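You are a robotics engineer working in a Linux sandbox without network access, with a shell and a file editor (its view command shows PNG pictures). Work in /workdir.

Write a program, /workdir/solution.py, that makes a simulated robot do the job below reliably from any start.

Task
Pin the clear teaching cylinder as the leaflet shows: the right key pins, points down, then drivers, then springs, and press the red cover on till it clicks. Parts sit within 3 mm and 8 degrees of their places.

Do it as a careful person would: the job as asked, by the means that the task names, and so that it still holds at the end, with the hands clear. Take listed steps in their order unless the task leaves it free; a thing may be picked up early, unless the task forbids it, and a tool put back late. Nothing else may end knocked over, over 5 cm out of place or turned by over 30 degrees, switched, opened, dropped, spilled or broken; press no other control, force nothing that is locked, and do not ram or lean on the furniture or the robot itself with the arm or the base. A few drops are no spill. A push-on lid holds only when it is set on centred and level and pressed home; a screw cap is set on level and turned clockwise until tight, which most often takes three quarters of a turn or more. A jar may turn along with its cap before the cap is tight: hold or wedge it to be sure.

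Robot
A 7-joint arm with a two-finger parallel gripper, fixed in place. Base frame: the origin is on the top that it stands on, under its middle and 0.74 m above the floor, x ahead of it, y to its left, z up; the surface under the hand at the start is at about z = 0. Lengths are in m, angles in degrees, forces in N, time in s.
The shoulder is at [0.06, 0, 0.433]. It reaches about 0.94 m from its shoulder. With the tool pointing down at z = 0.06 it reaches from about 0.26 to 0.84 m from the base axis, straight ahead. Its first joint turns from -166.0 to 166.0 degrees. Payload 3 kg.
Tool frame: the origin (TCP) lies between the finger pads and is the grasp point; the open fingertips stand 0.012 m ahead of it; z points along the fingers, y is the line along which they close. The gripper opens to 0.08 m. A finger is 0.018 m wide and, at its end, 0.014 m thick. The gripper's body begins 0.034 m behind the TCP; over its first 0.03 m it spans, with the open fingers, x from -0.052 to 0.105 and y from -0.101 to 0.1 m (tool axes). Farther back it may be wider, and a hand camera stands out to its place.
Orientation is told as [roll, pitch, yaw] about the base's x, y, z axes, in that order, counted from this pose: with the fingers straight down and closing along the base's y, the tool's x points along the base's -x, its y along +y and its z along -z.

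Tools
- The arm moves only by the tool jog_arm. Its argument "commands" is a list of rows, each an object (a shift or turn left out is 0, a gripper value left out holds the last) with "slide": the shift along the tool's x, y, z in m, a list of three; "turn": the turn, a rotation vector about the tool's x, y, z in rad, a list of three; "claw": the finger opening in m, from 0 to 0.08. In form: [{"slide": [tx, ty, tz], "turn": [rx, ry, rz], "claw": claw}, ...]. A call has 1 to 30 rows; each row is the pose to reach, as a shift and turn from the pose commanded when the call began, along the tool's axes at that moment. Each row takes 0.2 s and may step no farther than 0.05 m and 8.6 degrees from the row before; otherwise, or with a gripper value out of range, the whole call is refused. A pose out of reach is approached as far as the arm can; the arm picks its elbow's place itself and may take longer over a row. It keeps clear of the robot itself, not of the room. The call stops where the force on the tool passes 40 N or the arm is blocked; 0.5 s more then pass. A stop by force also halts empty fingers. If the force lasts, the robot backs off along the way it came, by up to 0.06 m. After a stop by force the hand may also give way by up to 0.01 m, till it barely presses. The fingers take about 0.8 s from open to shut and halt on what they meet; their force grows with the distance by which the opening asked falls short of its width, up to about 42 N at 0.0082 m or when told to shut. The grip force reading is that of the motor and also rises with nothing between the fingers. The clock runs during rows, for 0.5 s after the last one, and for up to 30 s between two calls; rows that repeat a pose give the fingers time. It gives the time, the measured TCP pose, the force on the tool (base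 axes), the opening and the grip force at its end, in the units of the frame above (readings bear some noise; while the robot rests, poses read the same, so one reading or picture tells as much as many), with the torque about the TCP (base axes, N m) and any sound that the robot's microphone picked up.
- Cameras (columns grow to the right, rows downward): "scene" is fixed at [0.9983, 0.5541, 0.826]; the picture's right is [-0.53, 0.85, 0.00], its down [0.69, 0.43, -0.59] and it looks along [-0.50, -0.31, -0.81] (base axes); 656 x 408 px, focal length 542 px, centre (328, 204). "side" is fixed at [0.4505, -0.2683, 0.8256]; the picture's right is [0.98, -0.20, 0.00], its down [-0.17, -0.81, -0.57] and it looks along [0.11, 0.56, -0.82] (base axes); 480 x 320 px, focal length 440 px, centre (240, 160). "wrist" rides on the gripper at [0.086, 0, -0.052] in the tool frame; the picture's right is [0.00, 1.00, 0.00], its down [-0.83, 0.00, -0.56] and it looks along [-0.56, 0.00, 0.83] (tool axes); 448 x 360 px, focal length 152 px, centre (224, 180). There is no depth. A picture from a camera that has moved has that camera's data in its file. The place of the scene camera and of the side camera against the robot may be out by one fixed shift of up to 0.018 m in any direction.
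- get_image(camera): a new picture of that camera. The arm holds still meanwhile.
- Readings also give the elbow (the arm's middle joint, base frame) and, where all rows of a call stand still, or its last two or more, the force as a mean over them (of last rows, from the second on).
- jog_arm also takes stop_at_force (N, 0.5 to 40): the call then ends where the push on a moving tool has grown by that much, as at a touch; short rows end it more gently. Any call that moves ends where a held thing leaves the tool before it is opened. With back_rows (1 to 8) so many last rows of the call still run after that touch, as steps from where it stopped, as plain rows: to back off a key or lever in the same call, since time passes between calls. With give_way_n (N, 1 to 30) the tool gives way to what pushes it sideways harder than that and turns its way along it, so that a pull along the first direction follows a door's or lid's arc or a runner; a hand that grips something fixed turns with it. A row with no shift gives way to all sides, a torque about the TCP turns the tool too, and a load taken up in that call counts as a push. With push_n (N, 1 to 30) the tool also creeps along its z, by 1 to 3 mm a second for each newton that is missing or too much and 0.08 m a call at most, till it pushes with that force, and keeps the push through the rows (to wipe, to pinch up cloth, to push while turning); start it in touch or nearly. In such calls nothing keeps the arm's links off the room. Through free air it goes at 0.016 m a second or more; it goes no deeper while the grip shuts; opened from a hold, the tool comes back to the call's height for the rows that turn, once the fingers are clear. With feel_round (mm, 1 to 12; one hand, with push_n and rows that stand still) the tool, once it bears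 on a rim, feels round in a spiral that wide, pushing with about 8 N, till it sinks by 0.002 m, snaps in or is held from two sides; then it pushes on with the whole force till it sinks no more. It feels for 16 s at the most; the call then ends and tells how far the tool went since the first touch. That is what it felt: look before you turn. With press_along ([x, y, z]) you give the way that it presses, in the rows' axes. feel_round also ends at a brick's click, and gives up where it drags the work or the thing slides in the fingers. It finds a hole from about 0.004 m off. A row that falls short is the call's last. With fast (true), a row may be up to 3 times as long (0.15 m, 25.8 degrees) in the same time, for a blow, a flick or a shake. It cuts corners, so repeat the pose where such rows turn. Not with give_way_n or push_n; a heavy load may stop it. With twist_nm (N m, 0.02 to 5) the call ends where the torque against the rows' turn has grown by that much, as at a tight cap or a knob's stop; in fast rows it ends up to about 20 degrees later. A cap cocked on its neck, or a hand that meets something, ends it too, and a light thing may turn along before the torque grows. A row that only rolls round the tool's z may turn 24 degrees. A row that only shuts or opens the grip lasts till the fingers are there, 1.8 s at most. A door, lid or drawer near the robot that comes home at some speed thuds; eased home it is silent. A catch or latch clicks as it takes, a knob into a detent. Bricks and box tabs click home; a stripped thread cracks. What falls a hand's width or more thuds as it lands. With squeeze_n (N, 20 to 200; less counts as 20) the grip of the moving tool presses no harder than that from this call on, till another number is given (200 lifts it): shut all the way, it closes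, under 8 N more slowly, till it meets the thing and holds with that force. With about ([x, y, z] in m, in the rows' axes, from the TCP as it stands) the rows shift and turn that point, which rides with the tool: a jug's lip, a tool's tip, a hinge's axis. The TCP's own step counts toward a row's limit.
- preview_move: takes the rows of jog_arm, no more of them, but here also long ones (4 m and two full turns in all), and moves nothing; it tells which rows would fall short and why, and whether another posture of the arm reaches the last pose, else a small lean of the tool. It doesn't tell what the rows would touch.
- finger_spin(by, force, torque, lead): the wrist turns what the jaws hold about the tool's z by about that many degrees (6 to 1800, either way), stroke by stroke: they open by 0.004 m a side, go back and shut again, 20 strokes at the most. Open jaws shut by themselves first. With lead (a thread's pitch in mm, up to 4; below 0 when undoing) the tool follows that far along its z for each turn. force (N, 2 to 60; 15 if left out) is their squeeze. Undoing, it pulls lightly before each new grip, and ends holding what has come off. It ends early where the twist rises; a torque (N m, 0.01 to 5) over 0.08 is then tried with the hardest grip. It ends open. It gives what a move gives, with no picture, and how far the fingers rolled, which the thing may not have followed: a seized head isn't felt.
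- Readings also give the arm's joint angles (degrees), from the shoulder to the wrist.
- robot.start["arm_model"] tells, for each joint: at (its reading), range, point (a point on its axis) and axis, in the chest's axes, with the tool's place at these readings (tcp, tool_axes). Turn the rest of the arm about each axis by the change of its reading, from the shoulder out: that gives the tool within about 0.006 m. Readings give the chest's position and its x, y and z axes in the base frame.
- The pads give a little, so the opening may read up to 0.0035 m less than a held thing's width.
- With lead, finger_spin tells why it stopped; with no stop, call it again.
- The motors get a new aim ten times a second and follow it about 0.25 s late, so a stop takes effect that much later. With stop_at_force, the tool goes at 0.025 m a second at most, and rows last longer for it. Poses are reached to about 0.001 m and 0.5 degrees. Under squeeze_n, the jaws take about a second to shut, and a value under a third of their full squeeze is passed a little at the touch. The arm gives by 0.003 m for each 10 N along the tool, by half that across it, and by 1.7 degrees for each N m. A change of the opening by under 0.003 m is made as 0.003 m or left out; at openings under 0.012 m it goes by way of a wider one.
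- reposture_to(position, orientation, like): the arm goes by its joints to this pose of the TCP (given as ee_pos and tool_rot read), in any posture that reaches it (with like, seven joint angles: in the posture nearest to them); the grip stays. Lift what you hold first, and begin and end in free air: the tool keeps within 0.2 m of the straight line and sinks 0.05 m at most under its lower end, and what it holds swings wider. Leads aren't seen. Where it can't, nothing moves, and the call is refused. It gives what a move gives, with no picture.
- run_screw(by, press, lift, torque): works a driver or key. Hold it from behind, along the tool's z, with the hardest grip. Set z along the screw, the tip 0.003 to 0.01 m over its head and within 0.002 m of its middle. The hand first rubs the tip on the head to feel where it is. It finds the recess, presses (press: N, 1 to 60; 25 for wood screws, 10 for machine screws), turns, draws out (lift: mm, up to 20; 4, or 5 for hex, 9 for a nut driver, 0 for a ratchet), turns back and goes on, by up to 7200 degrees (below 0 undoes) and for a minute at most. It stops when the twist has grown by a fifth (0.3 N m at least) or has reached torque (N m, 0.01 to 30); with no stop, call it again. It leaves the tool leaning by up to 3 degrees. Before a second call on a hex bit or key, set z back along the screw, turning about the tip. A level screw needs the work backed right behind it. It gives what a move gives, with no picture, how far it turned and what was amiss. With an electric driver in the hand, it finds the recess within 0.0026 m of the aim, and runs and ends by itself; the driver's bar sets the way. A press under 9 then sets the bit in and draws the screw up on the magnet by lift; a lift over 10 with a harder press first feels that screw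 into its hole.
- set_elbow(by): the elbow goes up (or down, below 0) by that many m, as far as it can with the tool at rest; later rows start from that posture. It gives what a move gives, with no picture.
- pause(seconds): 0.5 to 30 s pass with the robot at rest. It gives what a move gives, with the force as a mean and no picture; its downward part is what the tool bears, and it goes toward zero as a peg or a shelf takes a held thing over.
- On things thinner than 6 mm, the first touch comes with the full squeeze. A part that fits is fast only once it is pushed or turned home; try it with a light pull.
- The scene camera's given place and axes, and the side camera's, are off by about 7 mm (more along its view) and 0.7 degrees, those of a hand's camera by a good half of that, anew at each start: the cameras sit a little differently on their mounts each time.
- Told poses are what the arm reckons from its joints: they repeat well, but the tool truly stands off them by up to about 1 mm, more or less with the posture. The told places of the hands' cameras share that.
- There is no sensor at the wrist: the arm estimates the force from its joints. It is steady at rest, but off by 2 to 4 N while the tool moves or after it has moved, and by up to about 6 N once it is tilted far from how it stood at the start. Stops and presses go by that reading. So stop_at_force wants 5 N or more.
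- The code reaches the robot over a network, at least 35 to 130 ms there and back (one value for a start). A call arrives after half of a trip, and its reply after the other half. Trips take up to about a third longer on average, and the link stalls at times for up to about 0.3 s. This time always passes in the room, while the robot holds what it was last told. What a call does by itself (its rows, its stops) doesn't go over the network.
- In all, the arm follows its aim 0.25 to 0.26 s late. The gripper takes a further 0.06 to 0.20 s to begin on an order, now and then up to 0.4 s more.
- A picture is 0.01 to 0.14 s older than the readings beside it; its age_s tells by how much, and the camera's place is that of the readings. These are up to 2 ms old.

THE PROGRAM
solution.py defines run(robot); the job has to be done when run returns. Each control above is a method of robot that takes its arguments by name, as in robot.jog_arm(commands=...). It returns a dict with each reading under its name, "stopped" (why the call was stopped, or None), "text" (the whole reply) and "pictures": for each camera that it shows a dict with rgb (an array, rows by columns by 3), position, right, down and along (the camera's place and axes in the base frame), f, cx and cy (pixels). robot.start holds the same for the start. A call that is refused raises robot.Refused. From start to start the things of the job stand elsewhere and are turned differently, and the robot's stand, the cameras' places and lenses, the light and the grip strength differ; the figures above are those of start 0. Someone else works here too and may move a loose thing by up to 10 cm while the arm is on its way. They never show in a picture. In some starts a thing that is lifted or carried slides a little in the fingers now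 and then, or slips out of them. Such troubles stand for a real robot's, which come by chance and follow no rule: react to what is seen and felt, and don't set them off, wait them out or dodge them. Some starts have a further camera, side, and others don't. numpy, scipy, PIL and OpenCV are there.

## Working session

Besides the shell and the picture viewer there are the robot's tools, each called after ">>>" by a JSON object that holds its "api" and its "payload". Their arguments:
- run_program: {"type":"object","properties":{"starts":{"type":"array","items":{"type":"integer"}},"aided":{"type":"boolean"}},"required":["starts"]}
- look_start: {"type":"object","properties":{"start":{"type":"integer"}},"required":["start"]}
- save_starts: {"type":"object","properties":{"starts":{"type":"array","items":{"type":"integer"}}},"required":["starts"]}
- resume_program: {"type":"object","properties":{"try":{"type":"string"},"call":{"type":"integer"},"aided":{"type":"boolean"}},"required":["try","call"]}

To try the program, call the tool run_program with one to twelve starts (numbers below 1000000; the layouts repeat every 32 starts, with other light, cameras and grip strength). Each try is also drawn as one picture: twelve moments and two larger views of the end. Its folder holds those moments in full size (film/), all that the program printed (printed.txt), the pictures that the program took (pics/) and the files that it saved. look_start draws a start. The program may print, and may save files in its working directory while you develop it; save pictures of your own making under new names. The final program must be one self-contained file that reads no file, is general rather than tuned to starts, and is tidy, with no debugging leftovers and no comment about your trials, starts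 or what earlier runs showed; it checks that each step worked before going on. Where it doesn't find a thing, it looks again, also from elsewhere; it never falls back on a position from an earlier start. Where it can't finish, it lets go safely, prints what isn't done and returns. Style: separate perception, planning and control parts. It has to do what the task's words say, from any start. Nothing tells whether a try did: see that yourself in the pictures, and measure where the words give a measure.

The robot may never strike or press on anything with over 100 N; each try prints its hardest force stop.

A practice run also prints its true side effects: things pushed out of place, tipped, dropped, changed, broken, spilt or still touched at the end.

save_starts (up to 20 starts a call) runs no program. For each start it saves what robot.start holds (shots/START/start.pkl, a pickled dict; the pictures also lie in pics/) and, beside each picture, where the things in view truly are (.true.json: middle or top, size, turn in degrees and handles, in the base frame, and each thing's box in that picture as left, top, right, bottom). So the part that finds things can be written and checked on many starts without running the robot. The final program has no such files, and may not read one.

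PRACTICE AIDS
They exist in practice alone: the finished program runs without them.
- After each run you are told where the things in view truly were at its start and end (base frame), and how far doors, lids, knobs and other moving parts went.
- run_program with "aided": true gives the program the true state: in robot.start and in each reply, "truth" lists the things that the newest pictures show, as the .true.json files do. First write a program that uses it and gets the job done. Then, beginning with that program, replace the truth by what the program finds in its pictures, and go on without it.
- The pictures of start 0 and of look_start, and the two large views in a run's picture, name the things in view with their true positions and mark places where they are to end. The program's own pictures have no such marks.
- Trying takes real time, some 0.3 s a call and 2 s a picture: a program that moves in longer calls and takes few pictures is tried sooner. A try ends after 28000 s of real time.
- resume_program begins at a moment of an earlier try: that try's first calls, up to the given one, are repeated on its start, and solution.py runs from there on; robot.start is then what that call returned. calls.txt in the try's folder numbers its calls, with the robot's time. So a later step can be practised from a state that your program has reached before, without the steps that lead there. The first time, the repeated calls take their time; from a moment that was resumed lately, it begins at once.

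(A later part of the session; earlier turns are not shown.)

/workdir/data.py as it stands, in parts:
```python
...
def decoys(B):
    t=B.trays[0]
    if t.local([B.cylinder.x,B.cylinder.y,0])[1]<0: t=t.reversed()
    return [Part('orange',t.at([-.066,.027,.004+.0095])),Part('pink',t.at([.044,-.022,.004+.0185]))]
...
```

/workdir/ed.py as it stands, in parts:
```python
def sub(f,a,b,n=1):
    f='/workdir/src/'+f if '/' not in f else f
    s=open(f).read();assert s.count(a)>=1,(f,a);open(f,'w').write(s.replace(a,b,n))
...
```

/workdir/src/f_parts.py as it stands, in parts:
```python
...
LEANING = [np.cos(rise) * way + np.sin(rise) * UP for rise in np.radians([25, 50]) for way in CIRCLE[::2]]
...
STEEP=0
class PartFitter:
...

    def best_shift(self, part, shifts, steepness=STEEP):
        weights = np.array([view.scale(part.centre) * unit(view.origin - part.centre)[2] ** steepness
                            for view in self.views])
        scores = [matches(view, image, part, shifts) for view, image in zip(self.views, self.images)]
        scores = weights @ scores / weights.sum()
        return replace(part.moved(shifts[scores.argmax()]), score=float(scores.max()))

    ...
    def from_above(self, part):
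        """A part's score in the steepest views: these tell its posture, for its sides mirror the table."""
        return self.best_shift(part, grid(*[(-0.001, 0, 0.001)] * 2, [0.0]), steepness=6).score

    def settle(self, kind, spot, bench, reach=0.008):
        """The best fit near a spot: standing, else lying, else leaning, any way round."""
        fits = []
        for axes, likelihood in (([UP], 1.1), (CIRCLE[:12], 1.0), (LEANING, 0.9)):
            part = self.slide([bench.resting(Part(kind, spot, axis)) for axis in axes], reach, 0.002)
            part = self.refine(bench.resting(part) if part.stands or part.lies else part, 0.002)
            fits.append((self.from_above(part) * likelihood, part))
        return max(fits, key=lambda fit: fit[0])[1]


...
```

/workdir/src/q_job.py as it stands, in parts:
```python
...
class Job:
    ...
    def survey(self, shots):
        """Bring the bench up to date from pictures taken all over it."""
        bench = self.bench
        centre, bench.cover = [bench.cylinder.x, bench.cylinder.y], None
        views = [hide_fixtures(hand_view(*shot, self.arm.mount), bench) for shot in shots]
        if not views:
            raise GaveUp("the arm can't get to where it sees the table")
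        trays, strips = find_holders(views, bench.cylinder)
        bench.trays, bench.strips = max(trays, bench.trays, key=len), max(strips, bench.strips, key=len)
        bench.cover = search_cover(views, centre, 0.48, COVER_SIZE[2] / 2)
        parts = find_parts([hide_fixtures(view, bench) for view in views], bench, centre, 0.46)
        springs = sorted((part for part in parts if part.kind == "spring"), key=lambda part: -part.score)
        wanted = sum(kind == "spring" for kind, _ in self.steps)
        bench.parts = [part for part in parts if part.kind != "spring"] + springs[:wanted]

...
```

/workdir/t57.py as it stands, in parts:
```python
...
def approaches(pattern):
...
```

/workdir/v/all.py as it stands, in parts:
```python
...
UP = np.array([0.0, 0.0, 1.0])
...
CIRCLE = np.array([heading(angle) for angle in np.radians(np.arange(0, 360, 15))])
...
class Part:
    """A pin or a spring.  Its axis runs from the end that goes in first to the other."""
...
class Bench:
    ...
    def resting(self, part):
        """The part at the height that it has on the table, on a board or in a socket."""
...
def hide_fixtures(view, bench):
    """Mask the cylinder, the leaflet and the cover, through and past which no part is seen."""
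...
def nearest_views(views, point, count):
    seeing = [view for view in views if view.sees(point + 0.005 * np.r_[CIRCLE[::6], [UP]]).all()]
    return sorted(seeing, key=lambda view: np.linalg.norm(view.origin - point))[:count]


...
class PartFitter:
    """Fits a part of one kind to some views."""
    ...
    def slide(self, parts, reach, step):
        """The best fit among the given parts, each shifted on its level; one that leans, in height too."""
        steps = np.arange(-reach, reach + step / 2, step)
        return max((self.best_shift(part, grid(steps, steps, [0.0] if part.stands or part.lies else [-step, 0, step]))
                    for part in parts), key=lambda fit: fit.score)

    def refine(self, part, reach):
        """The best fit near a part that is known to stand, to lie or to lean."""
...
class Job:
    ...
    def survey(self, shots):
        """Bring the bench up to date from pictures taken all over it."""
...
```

```bash
cd /workdir && cat src/c_cyl.py src/d_fix.py src/e_cover.py; cat body.py body_d.py devlog.py devtrace.py; cat data.py ed.py rep.py
```

```text
# ---- The cylinder -----------------------------------------------------------

def top_pattern():
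    """Points and normals of the white outline and the brass rings, and which are brass."""
    points, normals = rectangle_rim(OUTLINE, 0.0025)
    angles = np.radians(np.r_[np.linspace(28, 152, 12), np.linspace(208, 332, 12)])
    radial = np.array([heading(a) for a in angles])
    rings = np.concatenate([chamber(k, 0.0) + RING_RADIUS * radial for k in range(5)])
    is_ring = np.arange(len(points) + len(rings)) >= len(points)
    return np.r_[points, rings] + TOP_Z * UP, np.r_[normals, np.tile(radial, (5, 1))], is_ring


TOP_POINTS, TOP_NORMALS, IS_RING = top_pattern()


def search_cylinder(view, centre, half, count=1):
    """Likely places of the cylinder in a patch, each with a score of about 0 to 1."""
    chart = Chart(centre, half, 0.0015)
    lines = []
    for image, full in ((view.white, 20.0), (view.brass, 8.0)):
        laid = chart.lay_out(view, image, TOP_Z)
        ridges = np.clip((blur(laid, 0.6) - blur(laid, 2.0)) / full, -1, 1)
        lines.append(ridges * (chart.lay_out(view, view.free, TOP_Z) > 0.99))
    rings = TOP_POINTS[IS_RING]
    sides = [TOP_POINTS[~IS_RING & (sign * TOP_POINTS[:, 1] > 0)] for sign in (-1, 1)]

    def score_at(yaw):
        terms = [chart.mean_over(lines[0], side, yaw) for side in sides]
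        terms.append(chart.mean_over(lines[1], rings, yaw))
        return np.cbrt(np.prod(np.maximum(terms, 0), 0))

    places = chart.best_places(score_at, np.radians(np.arange(0, 180, 2.0)), count, 0.06)
    return [(score, bow_first(view, place)) for score, place in places]


def bow_first(view, place):
    """Of the two ways round, the one that has the key's bow where it is seen."""
    angles = np.linspace(0, np.pi, 15)
    arc = np.stack([np.cos(angles), 0 * angles, np.sin(angles)], 1)
    bow = np.concatenate([BOW_CENTRE + share * BOW_RADIUS * arc for share in (0.5, 0.7, 0.9)])
    brass = view.brass - np.median(view.brass)
    return max((place, place.reversed()), key=lambda p: np.median(view.sample(brass, p.at(bow))))


def mark_top(view, points, normals, reach):
    """Find the outline and the rings near the given points of the cylinder's top."""
    step = 0.00025
    across = np.arange(-reach - 0.003, reach + 0.003 + step / 2, step)
    lines = points[:, None] + across[None, :, None] * normals[:, None]
    profiles = np.where(IS_RING[:, None], view.sample(view.brass, lines), view.sample(view.white, lines))
    offsets, strength = ridge_offsets(profiles, step, 0.0008, reach)
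    seen = view.sees(lines).all(1)
    good = seen & (strength > np.where(IS_RING, 3.0, 6.0))
    return Marks.found(view, TOP_POINTS, points, normals, np.cross(normals, UP), offsets, good), seen


def fit_cylinder(view, guess, reach=0.012, free_height=False):
    """The cylinder's place near a guess, with the marks that show it; None if it isn't there."""
    lines = [np.clip((image - blur(image, 2.5)) / full, -1, 1)
             for image, full in ((view.white, 20.0), (view.brass, 10.0))]
    steps = np.arange(-reach, reach + 1e-6, 0.001)
    lifts = np.arange(-0.012, 0.0121, 0.002) if free_height else [0.0]
    shifts = np.array(list(itertools.product(steps, steps, [0.0])))
    best = -np.inf, None
    for lift, swing in itertools.product(lifts, np.radians([-4, -2, 0, 2, 4])):
        points = replace(guess, yaw=guess.yaw + swing).at(TOP_POINTS[::3] + lift * UP) + shifts[:, None]
        ring = IS_RING[::3]
        score = view.sample(lines[0], points[:, ~ring]).sum(1) + view.sample(lines[1], points[:, ring]).sum(1)
        if score.max() > best[0]:
            dx, dy, _ = shifts[score.argmax()]
            best = score.max(), np.array([guess.x + dx, guess.y + dy, guess.yaw + swing, lift])

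    def misses(x):
        lift_penalty = 0.0 if free_height else x[3] / 0.002
        return np.r_[marks.misses(view, Flat(*x[:3]).at(marks.local + x[3] * UP)), lift_penalty]

    x = best[1]
    for search in (0.002, 0.001):
        place = Flat(*x[:3])
        marks, seen = mark_top(view, place.at(TOP_POINTS + x[3] * UP), TOP_NORMALS @ place.axes.T, search)
        if len(marks.local) < 50:
            return None
        x = robust_fit(misses, x)
    if (np.abs(misses(x)) < 0.5).sum() < max(45, 0.45 * seen.sum()):
        return None
    return Flat(*x[:3]), marks


def calibrate_mount(views, all_marks, guess):
    """The hand camera's true seat on its mount, and the cylinder's place, from several views."""
    def misses(x):
        terms = []
        for view, marks in zip(views, all_marks):
            view.set_mount(x[3:])
            terms.append(marks.misses(view, Flat(*x[:3]).at(marks.local)))
        return np.concatenate(terms)

    x = np.r_[guess.x, guess.y, guess.yaw, np.zeros(6)]
    for scale in (10.0, 2.0, 0.5, 0.3, 0.3):
        weights = 1 / np.hypot(1, misses(x) / scale)
        x = least_squares(lambda x: np.r_[weights * misses(x), x[3:] / 0.005], x, x_scale=1e-3).x
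    return x[3:], Flat(*x[:3]), float(np.median(np.abs(misses(x))))


def calibrate(shots, guess):
    """The mount and the cylinder's place from pictures of the hand camera; None if they don't agree."""
    mount = np.zeros(6)
    for first in (True, False, False):
        views = [hand_view(*shot, mount) for shot in (shots[:4] if first else shots)]
        fits = [fit_cylinder(view, guess, 0.016 if first else 0.004, first) for view in views]
        seen = [(view, fit[1]) for view, fit in zip(views, fits) if fit]
        if len(seen) < (2 if first else 3):
            return None
        mount, guess, miss = calibrate_mount(*zip(*seen), guess)
    return (mount, guess) if miss < 0.35 else None


# ---- The leaflet, the tray and the strips -------------------------------------

def on_leaflet(flat_points):
    """From (across, up from the middle) on the sheet to the leaflet's frame."""
    rise = flat_points[:, 1] + LEAFLET_SIZE[1] / 2
    return np.stack([flat_points[:, 0], rise * np.sin(LEAFLET_LEAN), rise * np.cos(LEAFLET_LEAN)], 1)


def find_leaflet(views, centre):
    """The place of the leaflet's lower edge: a pale sheet that faces the work."""
    rim, normals = rectangle_rim(LEAFLET_SIZE, 0.02, 0.02)
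    papers = [cv2.morphologyEx(v.rgb[..., :2].mean(2), cv2.MORPH_CLOSE, np.ones((3, 3))) for v in views]

    def scores(places, band):
        cos, sin = np.cos(places[:, 2:]), np.sin(places[:, 2:])
        ends = []
        for local in (on_leaflet(rim - band * normals), on_leaflet(rim + band * normals)):
            ends.append(np.stack([places[:, :1] + cos * local[:, 0] - sin * local[:, 1],
                                  places[:, 1:2] + sin * local[:, 0] + cos * local[:, 1],
                                  local[:, 2] + 0 * cos], -1))
        total = 0.0
        for view, paper in zip(views, papers):
            inside, outside = (view.sample(paper, end) for end in ends)
            contrast = np.clip((inside - outside) / (inside + 1) / 0.2, -1, 1)
            total = total + (contrast * view.sees(ends[0]) * view.sees(ends[1])).mean(1)
        return total

    steps = np.arange(-0.42, 0.421, 0.02)
    places = grid(steps, steps, np.radians(np.arange(0, 360, 6.0)))
    away = np.sum(places[:, :2] * np.c_[-np.sin(places[:, 2]), np.cos(places[:, 2])], 1)
    places = places[(away > 0.07) & (np.hypot(places[:, 0], places[:, 1]) < 0.42)] + [*centre[:2], 0]
    for band, keep in ((0.02, 12), (0.01, 4), (0.005, 1)):
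        score = np.concatenate([scores(chunk, band) for chunk in np.array_split(places, len(places) // 5000 + 1)])
        best = places[np.argsort(-score)[:keep]]
        near = np.linspace(-band, band, 7)
        places = (best[:, None] + grid(near, near, near * 4)).reshape(-1, 3)
    return Flat(*best[0])


def leaflet_corners(place, margin=0.0):
    signs = np.array([(-1, -1), (1, -1), (1, 1), (-1, 1)])
    return place.at(on_leaflet(signs * (LEAFLET_SIZE / 2 + margin)))


def mosaic(views, chart, z):
    """The views' weighted median on a level plane, in which all that stands on it fades."""
    points = chart.points(z)
    colours = np.array([view.sample(view.rgb, points) for view in views])
    weights = np.array([view.sees(points) * unit(points - view.origin)[..., 2] ** 4 for view in views])
    order = np.argsort(colours.mean(3), 0)
    shares = np.cumsum(np.take_along_axis(weights, order, 0), 0)
    middle = np.take_along_axis(order, (shares < shares[-1] / 2).sum(0)[None], 0)
    return np.take_along_axis(colours, middle[..., None], 0)[0], shares[-1] > 1e-3


def find_boards(chart, contrast, size, count):
    """(score, place) of the rectangles in which a chart is higher than on each of their sides."""
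    rim, normals = rectangle_rim(size, 0.004, 0.006)
    sides = [(normals == normal).all(1) for normal in np.unique(normals, axis=0)]
    smooth = blur(contrast, 0.7)

    def score_at(yaw):
        steps = [chart.mean_over(smooth, (rim - 0.004 * normals)[side], yaw)
                 - chart.mean_over(smooth, (rim + 0.004 * normals)[side], yaw) for side in sides]
        return np.prod(np.maximum(steps, 0), 0) ** 0.25

    def blurriness(x):
        inside, outside = (chart.read(smooth, Flat(x[0], x[1], 10 * x[2]).at(rim + band * normals))
                           for band in (-0.002, 0.002))
        return -np.mean(inside - outside)

    boards = []
    for score, place in chart.best_places(score_at, np.radians(np.arange(0, 180, 3.0)), count, 0.07):
        start = np.array([place.x, place.y, place.yaw / 10])
        x = minimize(blurriness, start, method="Nelder-Mead",
                     options={"initial_simplex": start + 0.002 * np.eye(4, 3), "xatol": 1e-4}).x
        boards.append((score, Flat(x[0], x[1], 10 * x[2])))
    return boards


def find_holders(views, cylinder):
    """The places of the dark tray and of the pale strips, as far as they are seen."""
    chart = Chart([cylinder.x, cylinder.y], 0.42, 0.003)
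    rgb, seen = mosaic(views, chart, BOARD_Z)
    grey = rgb.mean(2) + 5
    tone = np.log(grey / np.median(grey[seen])) * seen
    off_plate = (np.abs(cylinder.local(chart.points(0))[..., :2] - [PLATE_X, 0]) > PLATE_SIZE / 2).any(2)
    trays = find_boards(chart, np.clip(-tone / 0.3, -1, 1) * off_plate, TRAY_SIZE, 1)
    strips = find_boards(chart, np.clip(tone / 0.4, -1, 1), STRIP_SIZE, 2)
    return [place for score, place in trays if score > 0.3], [place for score, place in strips if score > 0.3]


# ---- The cover ----------------------------------------------------------------

# By about how much the cover may be off a guess: along its axes, then about them.
ON_TABLE = np.array([0.010, 0.010, 0.001, 0.01, 0.01, 0.10])
IN_HAND = np.array([0.004, 0.0003, 0.002, 0.005, 0.03, 0.005])
ANYHOW = np.array([0.010, 0.010, 0.005, 0.15, 0.05, 0.10])


def redness(rgb, full):
    """From 0 for the picture's usual colour to 1 where red stands out by the share `full`."""
    share = (rgb[..., 0] - rgb[..., 1]) / (rgb[..., 0] + rgb[..., 1] + 10)
    return np.clip((share - np.median(share[rgb[..., 0] > 0])) / full, 0, 1)


def search_cover(views, centre, half, height):
    """Roughly, the cover in a patch, if its middle is at about that height; None if it isn't there."""
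    chart = Chart(centre, half, 0.003)
    red = redness(mosaic(views, chart, height + COVER_SIZE[2] / 2)[0], 0.25)
    score, place = find_boards(chart, red, COVER_SIZE[:2], 1)[0]
    return Solid(place.at(height * UP), place.axes) if score > 0.3 else None


def fit_cover(views, guess, leeway):
    """The cover near a guess; None if it isn't there."""
    coarse = [100 * redness(view.rgb, 0.14) for view in views]
    fine = [view.rgb[..., 0] - view.rgb[..., 1:].mean(2) for view in views]
    stages = (coarse, 14, 4.0), (coarse, 6, 1.5), (fine, 2, 0.6), (fine, 1.5, 0.3)
    cover, misses = fit_outline(views, stages, guess, COVER_CORNERS, leeway)
    return cover if (misses < 0.8).mean() > 0.7 else None


def refit_cover(view, guess):
    """The cover where it has been put down or has fallen."""
    is_on_table = guess.centre[2] < COVER_SIZE[2] / 2 + 0.002
    return (is_on_table and fit_cover([view], guess, ON_TABLE)) or fit_cover([view], guess, ANYHOW)


main=run
def run(robot): dev_run(robot,main)
main=run
def run(robot):
    rng=np.random.default_rng(int(robot.start['pictures']['scene']['rgb'].sum())%100000)
    todo={(k,i) for i,k in enumerate(KEY_PINS)}|{('driver',1),('driver',3),('spring',0),('spring',3)}
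    orig=Job.insert
    def insert(self,held,index):
        step=self.steps[0]
        if step in todo:
            todo.discard(step);arm=self.arm
            mouth=self.planner().over_chamber(index,held,arm.pose)
            way=arm.pose.towards(mouth.at_height(TRAVEL_Z),0.01,0.1)
            p=way[int(rng.uniform(0,.85)*len(way))]
            self.travel(replace(p,pitch=p.pitch+.12));arm.grip(0.022);arm.grip(0.0)
            say('DROPPED',step,fmt(p));return False
        return orig(self,held,index)
    Job.insert=insert
    def x_sur2(j,spy,a,r):
        out=x_sur(j,spy,a,r)[:4]
        T={}
        for p in LOG[-8:]:
            for t in p['truth'] or []:
                if t['tilt']>15 and not any(np.linalg.norm(np.subtract(t['centre'],k))<.003 for k in T): T[tuple(t['centre'])]=t
        return out+[fmt(p) for p in j.bench.parts if not p.stands]+['TRUE']+[(t['name'][:8],t['centre'],t['yaw'],t['tilt']) for t in T.values()]
    EXTRA['survey']=x_sur2
    dev_run(robot,main)


# ---- dev only ----
import pickle,re
LOG=[]
class Spy:
    def __init__(s,r):
        s._r=r; s.start=r.start; s.Refused=r.Refused; s.last=r.start; s.truth=r.start.get('truth'); s.tag=''; s.n=0
        s.f=open('spy.txt','w'); s.hard=''
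    def __getattr__(s,n):
        f=getattr(s._r,n)
        def call(**kw):
            s.n+=1
            r=f(**kw)
            if r.get('truth') is not None: s.truth=r['truth']
            if n=='get_image':
                p=dict(r['pictures'][kw['camera']]); p.update(cam=kw['camera'],truth=r.get('truth'),tag=s.tag,call=s.n,**{k:s.last.get(k) for k in('ee_pos','tool_rot','finger_gap','time','joint angles')})
                LOG.append(p); print(s.n,'img',len(LOG)-1,s.tag,file=s.f,flush=True)
            elif 'ee_pos' in r:
                s.last=r
                x=[l for l in r['text'].split('\n') if not re.match('time|ee_pos|tool_rot|force|ft_t|finger_gap|gripper_f|joint|elbow|chest|mean f|hardest|stops so',l)]
                h=' '.join(l for l in r['text'].split('\n') if re.match('hardest|stops so',l))
                if h!=s.hard: x.append('HARD '+h); s.hard=h
                print(s.n,n[:3],s.tag,r['time'],r['ee_pos'],r['tool_rot'],r['force'],r['finger_gap'],r['joint angles'],{k:v for k,v in kw.items() if k not in('commands','press_along')} or '',*[l[:90] for l in x],file=s.f,flush=True)
            return r
        return call
def save_log(extra=None):
    for p in LOG:
        if not isinstance(p['rgb'],bytes): p['rgb']=cv2.imencode('.png',p['rgb'])[1].tobytes()
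    pickle.dump((LOG,extra),open('log.pkl','wb'))


import functools,traceback
OUT=open('out.txt','w');EX={}
def fmt(x):
    if isinstance(x,Part): return '%s%s(%s %.2f)'%(x.kind,'' if x.stands else '_%.0f'%np.degrees(np.arctan2(x.axis[1],x.axis[0]))+('' if x.lies else '^%.0f'%np.degrees(np.arcsin(x.axis[2])))+'?'*int(x.is_doubtful),' '.join('%.1f'%v for v in x.centre*1e3),x.score)
    if isinstance(x,Option): return ('pinch' if x.is_pinch else 'opt')+'[%s %s g%.0f]'%(fmt(x.part),fmt(x.pose),x.gap*1e3)
    if isinstance(x,Pose): return 'P(%s|%.0f %.0f %.0f)'%(' '.join('%.1f'%v for v in x.p*1e3),*np.degrees([x.yaw,x.pitch,x.roll]))
    if isinstance(x,Flat): return 'F(%.1f %.1f %.1f)'%(x.x*1e3,x.y*1e3,np.degrees(x.yaw))
    if isinstance(x,Solid): return 'S(%s|%s)'%(' '.join('%.1f'%v for v in x.centre*1e3),' '.join('%.1f'%v for v in Rotation.from_matrix(x.axes).as_euler('xyz',degrees=True)))
    if isinstance(x,(list,tuple)): return '['+' '.join(map(fmt,x))+']' if len(x)<4 and not any(isinstance(y,dict) for y in x) else '[%d]'%len(x)
    if isinstance(x,(View,Bench)): return ''
    if isinstance(x,float): return '%.4f'%x
    return str(x)[:60]
def say(*a): print(*a,file=OUT,flush=True)
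DEPTH=[];QUIET=('release',)
def trace(cls,name,spy,quiet=False):
    f=getattr(cls,name)
    @functools.wraps(f)
    def g(self,*a,**k):
        DEPTH.append(name);spy.tag='/'.join(DEPTH);n=spy.n
        try: r=f(self,*a,**k)
        finally: DEPTH.pop();spy.tag='/'.join(DEPTH)
        if not(quiet and (r or name in QUIET or DEPTH[-1:]==['lower'])): say(' '*len(DEPTH)+name,'#%d-%d'%(n,spy.n),*map(fmt,a[:0 if name in('bear_down','see_held_cover') else 9]),'->',fmt(r),*EXTRA.get(name,lambda *_:())(self,spy,a,r))
        return r
    setattr(cls,name,g)
def near_truth(spy,p):
    T=spy.truth or []
    if not T: return None
    return min(T,key=lambda t:np.linalg.norm(np.array(t['centre'])-p))
def x_app(j,spy,a,r):
    t=r and near_truth(spy,r.part.centre)
    return ('err',((r.part.centre-t['centre'])@r.pose.axes*1e3).round(1),t['name'][:6]) if t else ()
def x_sur(j,spy,a,r):
    b=j.bench;f=lambda p:p and (f(p.flat) if isinstance(p,Solid) else (p.x,p.y,p.yaw))
    EX.update(mount=j.arm.mount,cyl=f(b.cylinder),leaflet=f(b.leaflet),trays=[f(t) for t in b.trays],strips=[f(t) for t in b.strips]);EX.setdefault('cover',f(b.cover))
    return [fmt(b.cylinder),fmt(b.cover),len(b.trays),len(b.strips),*map(fmt,b.parts)]
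def x_cyl(j,spy,a,r):
    T=[t for t in spy.truth or [] if t['centre'][2]>.135 and j.arm.gap<.016]
    return [fmt(j.bench.cylinder),*['inhand %s tilt %s'%((j.arm.pose.local(t['centre'])*1e3).round(1),t['tilt']) for t in T]]
def x_arm(arm,spy,a,r): return [fmt(arm.pose),arm.reading['force'],re.sub('stopped in row .*?: |the force on the tool changed.*|; the comm.*','',str(arm.reading['stopped']))[:70]]
def tcover(spy):
    T=[t for t in spy.truth or [] if 'cover' in t['name']]
    return ['true %s yaw %s tilt %s z %s'%(t['centre'],t['yaw'],t['tilt'],t['foot_top_z']) for t in T]
def x_cov(j,spy,a,r): return [fmt(j.bench.cover)]+tcover(spy)
def x_held(j,spy,a,r):
    s=j.arm.pose.carrying(r);c=j.bench.cylinder
    return ['same'*(r is a[0]),'on cyl',fmt(Solid(c.local(s.centre),c.axes.T@s.axes)),fmt(s)]+tcover(spy)
EXTRA=dict(approach_cover=x_cov,find_cover=x_cov,drag_cover=x_cov,see_held_cover=x_held,centre_on=x_arm,bear_down=x_arm,approach=x_app,survey=x_sur,check_cylinder=x_cyl,feel_round=x_arm,lower=x_arm,move=x_arm)
def setup(robot):
    spy=Spy(robot)
    for n,f in list(vars(Job).items()):
        if callable(f) and n not in('__init__','planner','holds','work','candidates','is_ready'): trace(Job,n,spy,n in('travel','rise','choose','lift','release'))
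    trace(Arm,'bear_down',spy);trace(Arm,'lower',spy,True);trace(Arm,'move',spy,True)
    return spy
def dev_run(robot,main):
    spy=setup(robot)
    try: main(spy)
    except Exception: say(traceback.format_exc());print(traceback.format_exc()[-600:])
    finally: save_log(EX)
from dev import *
def tpose(p): r,pi,y=np.radians(p['tool_rot']);return Pose(np.array(p['ee_pos']),y,pi,r)
def hv(p,m): return hand_view(p,tpose(p),p['finger_gap'],m)
C=pickle.load(open('v/cals.pkl','rb'));F=pickle.load(open('v/fix.pkl','rb'))
C2=pickle.load(open('v/cals2.pkl','rb')) if os.path.exists('v/cals2.pkl') else {}
def tpart(t):
    k=t['name'].split()[0];k={'brass':'driver','pin':'spring'}.get(k,k)
    p=Part(k,np.array(t['centre']),score=1.)
    if t['tilt']>20: p.axis=heading(np.radians(t["yaw"]+90))
    return p
def tparts(T): return [tpart(t) for t in T if 'cover' not in t['name']]
def lev(p): return p and Solid(p.at([0,0,.008]),p.axes)
def survey(s):
    d,m,c=C[s];f=F[s];L,_=load(d)
    B=Bench(Flat(*c),Flat(*f['leaflet']),[Flat(*t) for t in f['trays']],[Flat(*t) for t in f['strips']],lev(Flat(*f['cover'])),tparts(truth(s)))
    W=[p for p in L if p['cam']=='wrist']
    V=[hv(p,m) for p in W]
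    return B,V,W
def decoys(B):
    t=B.trays[0]
    if t.local([B.cylinder.x,B.cylinder.y,0])[1]<0: t=t.reversed()
    return [Part('orange',t.at([-.066,.027,.004+.0095])),Part('pink',t.at([.044,-.022,.004+.0185]))]
def full(s,run='011'):
    L,E=load(f'runs/{run}_start{s}')
    B=Bench(Flat(*E['cyl']),Flat(*E['leaflet']),[Flat(*t) for t in E['trays']],[Flat(*t) for t in E['strips']],None,tparts(truth(s)))
    m,c=C2[s,run];B.cylinder=Flat(*c)
    return B,[p for p in L if p['cam']=='wrist'],m
def jobrun(run,s):
    L,E=load(f'runs/{run}_start{s}');f=lambda x:x and Flat(*x)
    return Bench(f(E['cyl']),f(E['leaflet']),[f(t) for t in E['trays']],[f(t) for t in E['strips']],lev(f(E.get('cover')))),L,E['mount']
def calls(L,a,b): return [p for p in L if a<p['call']<=b and p['cam']=='wrist']
def draw(v,parts,half=45,at=None):
    im=np.clip(v.rgb,0,255).astype(np.uint8);k=4;im=cv2.resize(im,None,fx=k,fy=k,interpolation=cv2.INTER_CUBIC)
    for p,c in zip(parts,((255,0,255),(0,255,0),(0,255,255))):
        pts=p.solid.at(p.corners()) if isinstance(p,Part) else p.at(COVER_CORNERS)
        cv2.polylines(im,[cv2.convexHull(((v.project(pts)+.5)*k).round().astype(np.int32))],True,c)
    x,y=(v.project(parts[0].centre if at is None else at)*k).astype(int);h=half*k
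    im=cv2.copyMakeBorder(im,h,h,h,h,cv2.BORDER_CONSTANT);return im[max(y,0):y+2*h,max(x,0):x+2*h]
def sub(f,a,b,n=1):
    f='/workdir/src/'+f if '/' not in f else f
    s=open(f).read();assert s.count(a)>=1,(f,a);open(f,'w').write(s.replace(a,b,n))
def cut(f,a,b,new):
    f='/workdir/src/'+f if '/' not in f else f
    s=open(f).read();i=s.index(a);j=s.index(b,i) if b else len(s);open(f,'w').write(s[:i]+new+s[j:])
import sys,re,glob
# compact report of a run: rep.py 012 [start]
for d in sorted(glob.glob(f'runs/{sys.argv[1]}_start'+(sys.argv[2] if sys.argv[2:] else '*'))):
    o=open(d+'/out.txt').read().split('\n');sp=open(d+'/spy.txt').read().split('\n')
    c=lambda r:sum(bool(re.search(r,l)) for l in o)
    print(d[5:],'fill',c(r'^fill'),'feel',c('bear_down'),'survey',c(r'^ *survey'),'appNone',c('approach .*-> None'),'pickNone',c('pick .*-> None'),'insF',c('insert .*-> False'),'isinF',c('is_in .*-> False'),'travelF',c('travel .*-> False'),'moveF',c(' move .*-> False'),'elbow',sum(' set ' in l[:9] for l in sp),'heard',[(l.split()[0],re.findall(r'heard: (\w+)',l)[0]) for l in sp if 'heard' in l],'hard',re.findall(r'(\d+), the hardest at (\d+)',''.join(sp))[-1:],'left',[l.split()[0] for l in sp if re.search('slid|slip|left the|leaves',l)],[l for l in o if 'Error' in l or 'GaveUp:' in l])
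```

```bash
cd /workdir && cat t62.py t57.py t27.py t47.py t41.py t43.py dev.py; nproc; ls runs | tail -50
```

```text
from t57 import *
from collections import defaultdict
A=list(approaches(['016*','017*','012*']))
for k in (0,2,4):
    PartFitter.best_shift.__defaults__=(k,);E=defaultdict(list);sp=[]
    for name,B,V,part,t in A:
        r=refit_part(V,part,B)
        if r and part.kind=='spring' and k==0:
            s=[PartFitter([v],'spring').refine(r,.001).score for v in V]
            if t: sp.append(s[0])
            else: print(name,'phantom',np.round(s,2))
        if t is None or r is None: continue
        tilt=np.degrees(np.arccos(r.axis[2]));e=(r.centre-t['centre'])*1e3
        if abs(tilt-min(t['tilt'],180-t['tilt']))>8 or np.hypot(*e[:2])>2.5: print(k,name,r.kind,t['tilt'],round(tilt),e.round(1))
        elif r.stands:
            d=unit((V[-1].origin-r.centre)*[1,1,0]);E[r.kind if r.kind in('driver','spring') else 'key sock' if r.foot[2]>.002 else 'key'].append([e@d,e@np.cross(UP,d)])
    if sp: print(np.sort(sp).round(2)[:12])
    print(k,{n:(len(x),np.mean(x,0).round(2).tolist(),np.std(x,0).round(2).tolist()) for n,x in E.items()})
from data import *
import re
def approaches(pattern):
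    "(run, bench, views, listed part, truth near) of every approach"
    for d in sorted(sum([glob.glob('runs/'+p) for p in pattern],[])):
        run,s=d[5:].split('_start');B,L,m=jobrun(run,s)
        for l in open(d+'/out.txt'):
            g=re.match(r' *approach #(\d+)-(\d+) opt\[([a-z]+)(_-?\d+)?\((\S+) (\S+) (\S+) ',l)
            if not g: continue
            W=[p for p in calls(L,int(g[1]),int(g[2]))]
            if not W: continue
            part=Part(g[3],np.array(g.groups()[4:],float)/1e3,heading(np.radians(int(g[4][1:]))) if g[4] else UP.copy())
            T=[t for t in W[-1]['truth'] or [] if np.linalg.norm(np.array(t['centre'])-part.centre)<.015]
            yield f'{run}_{s}#{g[1]}',B,[hv(p,m) for p in W],part,T[0] if T else None
if __name__=='__main__':
  lee=np.array([.002,.002,.0007,.01,.01,.001])
  for name,B,V,part,t in approaches(['016*','017*']):
    if part.kind in KEY_PINS and part.stands and t:
        part.centre=np.array(t['centre']);r=[]
        for W in (V[-1:],V):
          ims=[100*v.evidence(part.kind) for v in W];x=[]
          for q in (part,replace(part,axis=-part.axis)):
            S,m=fit_outline(W,((ims,3,1.),(ims,1.5,.4)),q.solid,q.corners(),lee);x.append(np.minimum(m,1.5).mean())
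          r.append('%.2f %+.2f'%(x[0],x[1]-x[0]))
        print(name,part.kind,t['tilt'],'sock'*int(abs(part.foot[2]-.004)<.002),*r,end=' | ')
from data import *
import time
def report(s,found,T):
    o=[];err=[];yl=[];sp=[]
    for q in T:
        p=min(found,key=lambda p:np.linalg.norm(q.centre-p.centre));d=np.linalg.norm(q.centre-p.centre)
        if d>.012: o.append('MISS '+q.kind);continue
        if (p.kind!=q.kind and {p.kind,q.kind}!={'yellow','driver'}) or p.stands!=q.stands or d>.003: o.append('BAD %s/%s %d%d %.1f'%(p.kind,q.kind,p.stands,q.stands,d*1e3))
        if not q.stands: o.append('lie %.1fmm %.0fdeg'%(d*1e3,np.degrees(np.arccos(min(1,abs(p.axis@q.axis))))))
        if q.kind in('yellow','driver'): yl.append('%s%d'%(q.kind[0],p.yellowness))
        if q.kind=='spring': sp.append(round(p.score,2))
        else: err.append((d,p.score))
    fp=['%s%s%.2f'%(p.kind[:2],'' if p.stands else '_',p.score) for p in found if min(np.linalg.norm(q.centre-p.centre) for q in T)>.012]
    print(s,'max %.1f minsc %.2f'%(max(e[0] for e in err)*1e3,min(e[1] for e in err)),*yl,sorted(sp),o,'FP',*sorted(fp,key=lambda f:-float(f[-4:]))[:6],len(fp))
if __name__=='__main__':
  for s in (map(int,sys.argv[1:]) if sys.argv[1:] else C):
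    B,V,W=survey(s);T=B.parts+decoys(B);t0=time.time()
    V=[hide_fixtures(v,B) for v in V]
    report(s,find_parts(V,B,[B.cylinder.x,B.cylinder.y],.42),T)
from data import *
import time
B,L,m=jobrun('012',1);K=Kinematics(shot(1));T=[p for p in L if p['truth'] and 189<p['call']<225];P={}
for p in T:
    for t in p['truth']:
        if t['centre'][2]<.04 and 'cover' not in t['name']: P[t['name'],round(t['centre'][0],2),round(t['centre'][1],2)]=tpart(t)
B.parts=list(P.values())+decoys(B);part=[p for p in B.parts if not p.stands][0];print(part)
t0=time.time();r=Planner(K,B,part).rescue(part);print(r,time.time()-t0)
# random drops
rng=np.random.default_rng(0);from collections import Counter;N=Counter();bad=[]
for s in (1,10,13,16,21,38):
    B,V,W=survey(s);K=Kinematics(shot(s));base=[p for p in B.parts if rng.random()<.6]+decoys(B);B.parts=base;O=obstacles_on(B)
    for k in range(25):
        p=B.resting(Part('driver',B.cylinder.at([rng.uniform(-.2,.2),rng.uniform(-.17,.1),0]),heading(rng.uniform(0,6.3))))
        if O.distances(p.solid.at(p.corners())+.0005*UP).min()<0: continue
        B.parts=base+[p];Pl=Planner(K,B,p);r='direct' if Pl.grasp(p,2) else 'rescue' if Pl.rescue(p) else 'none';N[r]+=1
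        if r=='none': bad.append((s,(B.cylinder.local(p.centre)*1e3).round().tolist(),round(np.degrees(np.arctan2(*(p.axis@B.cylinder.axes)[1::-1])))))
print(N,bad)
from data import *
for run,ss in(('014',(21,4,10,1)),):
 for s in ss:
  B,L,m=jobrun(run,s)
  for p in L:
    if p['tag'].endswith('approach_cover'):
        t=[t for t in p['truth'] if 'cover' in t['name']][0];T=lev(Flat(*t['centre'][:2],np.radians(t['yaw'])));v=hv(p,m);o=[]
        for d in((.004,0),(-.004,.002),(0,-.004),(.008,.003)):
          for lw in(ON_TABLE,ANYHOW):
            f=fit_cover([v],T.changed(np.r_[d,0,0,0,.03]),lw);o.append(f and ((f.centre-T.centre)@T.axes*1e3).round(1))
        print(s,*o)
from data import *
for s in C:
    B,V,W=survey(s);c=B.cover;B.cover=None;V=[hide_fixtures(v,B) for v in V];f=search_cover(V,[B.cylinder.x,B.cylinder.y],.48,.008)
    ch=Chart([B.cylinder.x,B.cylinder.y],.48,.003);red=redness(mosaic(V,ch,.016)[0],.25)
    print(s,(f.centre-c.centre).round(4),[round(x[0],2) for x in find_boards(ch,red,COVER_SIZE[:2],3)])
import glob,os,pickle,json,sys,types
src=''.join(open(f).read() for f in sorted(glob.glob('/workdir/src/*.py')))
exec(compile(src,'/workdir/v/all.py','exec'))
open('/workdir/v/all.py','w').write(src)
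from mont import mont
np.set_printoptions(precision=4,suppress=True,linewidth=160)
STARTS=[s for s in sorted(map(int,os.listdir('/workdir/shots'))) if os.path.exists(f'/workdir/shots/{s}/start.pkl')]
def shot(s): return pickle.load(open(f'/workdir/shots/{s}/start.pkl','rb'))
def truth(s):
    T={}
    for f in glob.glob(f'/workdir/shots/{s}/pics/*.true.json'):
        for t in json.load(open(f))['things']: T[(t['name'],tuple(t['centre']))]=t
    return list(T.values())
def load(run):
    d=glob.glob(f'/workdir/runs/{run:03d}_*')[0] if isinstance(run,int) else run
    L,extra=pickle.load(open(d+'/log.pkl','rb'))
    for p in L: p['rgb']=cv2.imdecode(np.frombuffer(p['rgb'],np.uint8),1)
    return L,extra
2
003_start14
004_start0
005_start0
006_start0
007_start1
007_start10
007_start13
007_start14
008_start15
008_start16
008_start17
008_start20
008_start21
008_start38
008_start4
008_start8
009_start0
010_start0
011_start0
011_start16
011_start20
011_start21
012_start1
012_start10
013_start0
014_start1
014_start10
014_start21
014_start4
015_start1
015_start13
015_start17
016_start0
016_start1
017_start2
017_start20
017_start3
017_start5
017_start7
017_start9
```

```bash
cd /workdir && cat > e1.py <<'EOF'
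from ed import *
sub('f_parts.py','STEEP=0\n','')
sub('f_parts.py','steepness=STEEP','steepness=0')
sub('f_parts.py','''            fits.append((self.from_above(part) * likelihood, part))
''','''            if axes is not LEANING or 0.15 < abs(part.axis[2]) < 0.9:
                fits.append((self.from_above(part) * likelihood, part))
''')
sub('q_job.py','springs[:wanted]','springs[:wanted + 2]')
EOF
python3 e1.py; sed -i 's/for k in (0,2,4)/for k in (0,)/' t62.py; time python3 t62.py; time python3 t27.py
```

```text
0 016_0#104 red 39 50 [-0.4 -0.6  2.7]
0 016_0#464 yellow 180 0 [ 3.6  4.7 -7.5]
0 016_0#471 yellow 180 0 [ 4.   3.4 -7.5]
0 017_5#289 spring 0 15 [ 1.2  1.1 -1.3]
0 017_5#327 spring 0 15 [-0.5  0.   0.6]
0 017_7#205 spring 0 15 [ 1.4  1.1 -2.3]
0 017_9#79 yellow 0 0 [ 0.6  2.8 -0.5]
0 017_9#220 spring 0 15 [-0.1  0.3 -0.4]
[0.21 0.21 0.21 0.23 0.25 0.25 0.25 0.26 0.26 0.26 0.28 0.28]
0 {'key sock': (29, [-1.23, 0.02], [0.6, 0.46]), 'key': (16, [-0.43, 0.05], [0.62, 0.41]), 'driver': (45, [-0.18, -0.07], [0.47, 0.35]), 'spring': (35, [-0.16, 0.02], [0.71, 0.45])}
1 max 2.4 minsc 0.31 d58 d58 d59 y95 d56 d54 [0.59, 0.61, 0.61, 0.63, 0.65] [] FP sp_0.36 sp_0.25 sp0.25 sp_0.23 sp_0.21 5
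10 max 4.0 minsc 0.25 d55 d54 d54 y90 d50 d66 [0.6, 0.64, 0.67, 0.69, 0.7] ['lie 1.0mm 0deg', 'BAD pink/pink 11 4.0'] FP sp_0.35 sp0.22 sp_0.21 sp_0.21 4
13 max 5.8 minsc 0.28 d54 d56 d57 y90 d52 d58 [0.62, 0.66, 0.67, 0.68, 0.7] ['BAD green/green 01 5.8', 'lie 0.2mm 0deg'] FP sp0.27 sp0.26 sp0.26 sp_0.24 sp0.24 sp_0.20 6
14 max 1.1 minsc 0.34 d57 d60 d61 y81 d62 d57 [0.61, 0.63, 0.65, 0.68, 0.76] ['lie 0.2mm 1deg'] FP sp_0.41 sp0.27 sp0.26 sp0.26 sp0.26 sp_0.21 7
15 max 2.6 minsc 0.32 d60 d59 d56 y94 d53 d59 [0.37, 0.42, 0.43, 0.46, 0.47] [] FP sp_0.23 sp_0.23 sp_0.21 3
16 max 2.5 minsc 0.30 d56 d58 d57 y84 d56 d60 [0.54, 0.54, 0.55, 0.62, 0.69] ['lie 0.5mm 1deg'] FP sp_0.38 sp0.34 sp0.32 sp0.32 sp0.29 sp_0.26 11
17 max 6.0 minsc 0.27 d57 d56 d51 y90 d50 d53 [0.48, 0.59, 0.64, 0.64, 0.71] ['BAD orange/orange 01 6.0'] FP sp_0.37 sp_0.35 sp_0.30 sp_0.29 sp_0.25 sp0.22 8
20 max 3.0 minsc 0.30 d59 d55 d51 y88 d57 d49 [0.43, 0.48, 0.53, 0.61, 0.64] ['lie 1.0mm 2deg', 'BAD pink/pink 11 3.0'] FP sp_0.32 sp_0.31 sp_0.26 sp_0.22 sp_0.21 5
21 max 6.0 minsc 0.30 d52 d55 d60 y83 d58 d57 [0.45, 0.52, 0.55, 0.56, 0.59] ['BAD red/red 01 6.0', 'BAD orange/orange 01 5.9', 'BAD pink/pink 11 3.3'] FP sp_0.45 sp0.26 sp0.25 sp0.24 sp_0.22 sp0.22 8
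38 max 2.6 minsc 0.31 d59 d62 d57 y93 d55 d55 [0.5, 0.57, 0.64, 0.65, 0.71] ['lie 0.5mm 1deg'] FP sp_0.31 sp0.24 sp_0.23 sp0.23 sp0.23 sp_0.22 7
4 max 2.9 minsc 0.27 d60 d62 d58 y94 d61 d57 [0.52, 0.57, 0.59, 0.61, 0.66] [] FP sp_0.38 sp0.34 sp0.33 sp_0.24 sp_0.22 sp_0.21 8
8 max 2.8 minsc 0.28 d56 d53 d52 y88 d52 d54 [0.56, 0.6, 0.62, 0.66, 0.7] [] FP sp_0.34 sp_0.29 sp0.26 sp_0.24 sp0.23 sp_0.21 6
real	0m33.925s
user	0m31.095s
sys	0m1.594s

real	2m34.880s
user	2m32.961s
sys	0m1.098s
```

```bash
cd /workdir && cat > t63.py <<'EOF'
from t57 import *
def three(views,kind,spot,bench,reach=.008):
    F=PartFitter(views,kind);o=[]
    for axes in ([UP],CIRCLE[:12],LEANING):
        part = F.slide([bench.resting(Part(kind, spot, axis)) for axis in axes], reach, 0.002)
        part = F.refine(bench.resting(part) if part.stands or part.lies else part, 0.002)
        o.append((F.from_above(part),part.score,part))
    return o
def show(n,o,extra=''):
    print(n,extra,' '.join('%.2f/%.2f'%x[:2] for x in o),'rise %.0f z %.1f'%(np.degrees(np.arcsin(o[2][2].axis[2])),1e3*(o[2][2].centre[2]-o[2][2].half_height)))
for s in (13,17,21,10,20):
    B,V,W=survey(s);T=B.parts+decoys(B);V=[hide_fixtures(v,B) for v in V]
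    for q in T:
        o=three(nearest_views(V,q.centre,6),q.kind,q.centre,B)
        if q.stands and max(o[1][0],o[2][0])>1.0*o[0][0]: show(s,o,q.kind)
for name,B,V,part,t in approaches(['016*','017*']):
    if t:
        o=three(V,part.kind,part.centre,B)
        if (20<t['tilt']<170) or max(o[1][0],o[2][0])>1.0*o[0][0]: show(name,o,part.kind+' %d'%t['tilt'])
EOF
python3 t63.py
```

```text
13 green 0.47/0.46 0.31/0.30 0.58/0.56 rise 62 z 6.1
13 red 0.57/0.50 0.38/0.38 0.60/0.61 rise 62 z 7.5
13 yellow 0.46/0.43 0.29/0.31 0.55/0.53 rise 62 z 7.3
13 orange 0.53/0.49 0.49/0.49 0.63/0.63 rise 62 z 7.7
13 pink 0.29/0.28 0.14/0.10 0.35/0.34 rise 62 z 6.6
17 red 0.55/0.52 0.43/0.43 0.59/0.59 rise 54 z 7.5
17 purple 0.43/0.41 0.27/0.21 0.46/0.45 rise 58 z 6.9
17 yellow 0.39/0.38 0.27/0.27 0.46/0.46 rise 62 z 7.3
17 spring 0.48/0.48 0.40/0.38 0.51/0.47 rise 62 z 1.1
17 orange 0.49/0.48 0.47/0.48 0.60/0.60 rise 59 z 7.6
21 red 0.56/0.52 0.41/0.42 0.70/0.70 rise 62 z 7.5
21 spring 0.48/0.45 0.33/0.33 0.51/0.54 rise 62 z 0.1
21 yellow 0.55/0.49 0.40/0.35 0.61/0.60 rise 62 z 7.3
21 orange 0.57/0.54 0.51/0.53 0.72/0.71 rise 61 z 7.6
21 pink 0.33/0.30 0.11/0.09 0.34/0.34 rise 62 z 6.6
10 green 0.49/0.47 0.30/0.30 0.58/0.56 rise 62 z 6.0
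10 red 0.58/0.50 0.38/0.39 0.60/0.62 rise 62 z 7.5
10 yellow 0.48/0.44 0.30/0.30 0.56/0.54 rise 62 z 7.3
10 orange 0.54/0.51 0.48/0.49 0.61/0.63 rise 62 z 7.7
10 pink 0.26/0.27 0.14/0.11 0.29/0.31 rise 62 z 6.6
20 red 0.54/0.49 0.41/0.40 0.61/0.60 rise 61 z 7.5
20 purple 0.48/0.43 0.23/0.19 0.50/0.42 rise 62 z 2.8
20 yellow 0.48/0.43 0.30/0.30 0.55/0.55 rise 62 z 7.3
20 orange 0.55/0.54 0.49/0.50 0.65/0.65 rise 59 z 7.4
016_0#56 green 90 0.59/0.59 0.76/0.75 0.73/0.73 rise 37 z 6.3
016_0#104 red 39 0.55/0.50 0.64/0.45 0.74/0.78 rise 40 z 0.2
016_0#179 purple 90 0.48/0.48 0.63/0.63 0.64/0.64 rise 18 z -1.9
016_0#222 purple 90 0.52/0.51 0.68/0.67 0.62/0.63 rise 55 z -4.0
016_0#302 purple 90 0.45/0.31 0.69/0.70 0.49/0.58 rise 12 z -0.5
016_0#350 purple 90 0.53/0.52 0.68/0.68 0.63/0.63 rise 53 z -3.9
016_0#404 purple 90 0.52/0.52 0.67/0.67 0.63/0.63 rise 39 z -0.2
016_0#524 blue 90 0.53/0.49 0.68/0.60 0.69/0.60 rise 12 z 7.5
016_0#555 blue 90 0.50/0.36 0.73/0.68 0.69/0.61 rise 12 z -0.8
016_0#586 blue 90 0.60/0.60 0.77/0.77 0.76/0.77 rise 15 z 2.9
016_0#695 driver 90 0.44/0.49 0.61/0.60 0.61/0.60 rise 47 z -3.4
016_0#727 driver 90 0.48/0.48 0.65/0.65 0.65/0.65 rise 45 z -3.4
016_0#779 driver 90 0.43/0.34 0.61/0.48 0.60/0.57 rise 29 z -0.3
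016_0#811 driver 90 0.51/0.51 0.66/0.66 0.67/0.67 rise 37 z -2.9
016_0#831 spring 0 0.55/0.67 0.43/0.56 0.57/0.67 rise 62 z -1.7
017_2#79 yellow 0 0.38/0.48 0.31/0.43 0.41/0.50 rise 62 z 6.2
017_2#338 spring 0 0.27/0.44 0.25/0.40 0.29/0.45 rise 58 z -3.2
017_20#46 red 0 0.50/0.49 0.43/0.44 0.52/0.61 rise 47 z 7.1
017_20#200 spring 90 0.53/0.53 0.65/0.65 0.63/0.63 rise 43 z -3.2
017_20#256 spring 0 0.29/0.41 0.31/0.41 0.31/0.40 rise 51 z 2.1
017_3#207 driver 90 0.48/0.48 0.59/0.59 0.58/0.58 rise 17 z 4.6
017_3#245 spring 0 0.39/0.60 0.35/0.52 0.42/0.60 rise 62 z -3.4
017_3#263 spring 0 0.32/0.55 0.29/0.49 0.38/0.59 rise 62 z -0.6
017_5#45 red 0 0.50/0.55 0.42/0.49 0.60/0.63 rise 62 z 5.4
017_5#79 yellow 0 0.42/0.49 0.34/0.44 0.49/0.54 rise 62 z 6.0
017_5#289 spring 0 0.24/0.44 0.33/0.44 0.44/0.53 rise 62 z -1.6
017_5#327 spring 0 0.14/0.31 0.19/0.33 0.30/0.43 rise 62 z 0.3
017_7#205 spring 0 0.33/0.46 0.33/0.42 0.40/0.50 rise 62 z -3.7
017_9#203 spring 0 0.36/0.57 0.32/0.50 0.42/0.58 rise 62 z 0.3
017_9#220 spring 0 0.43/0.65 0.41/0.54 0.55/0.70 rise 62 z -1.4
017_9#237 spring 0 0.32/0.54 0.30/0.48 0.37/0.57 rise 62 z -2.6
```

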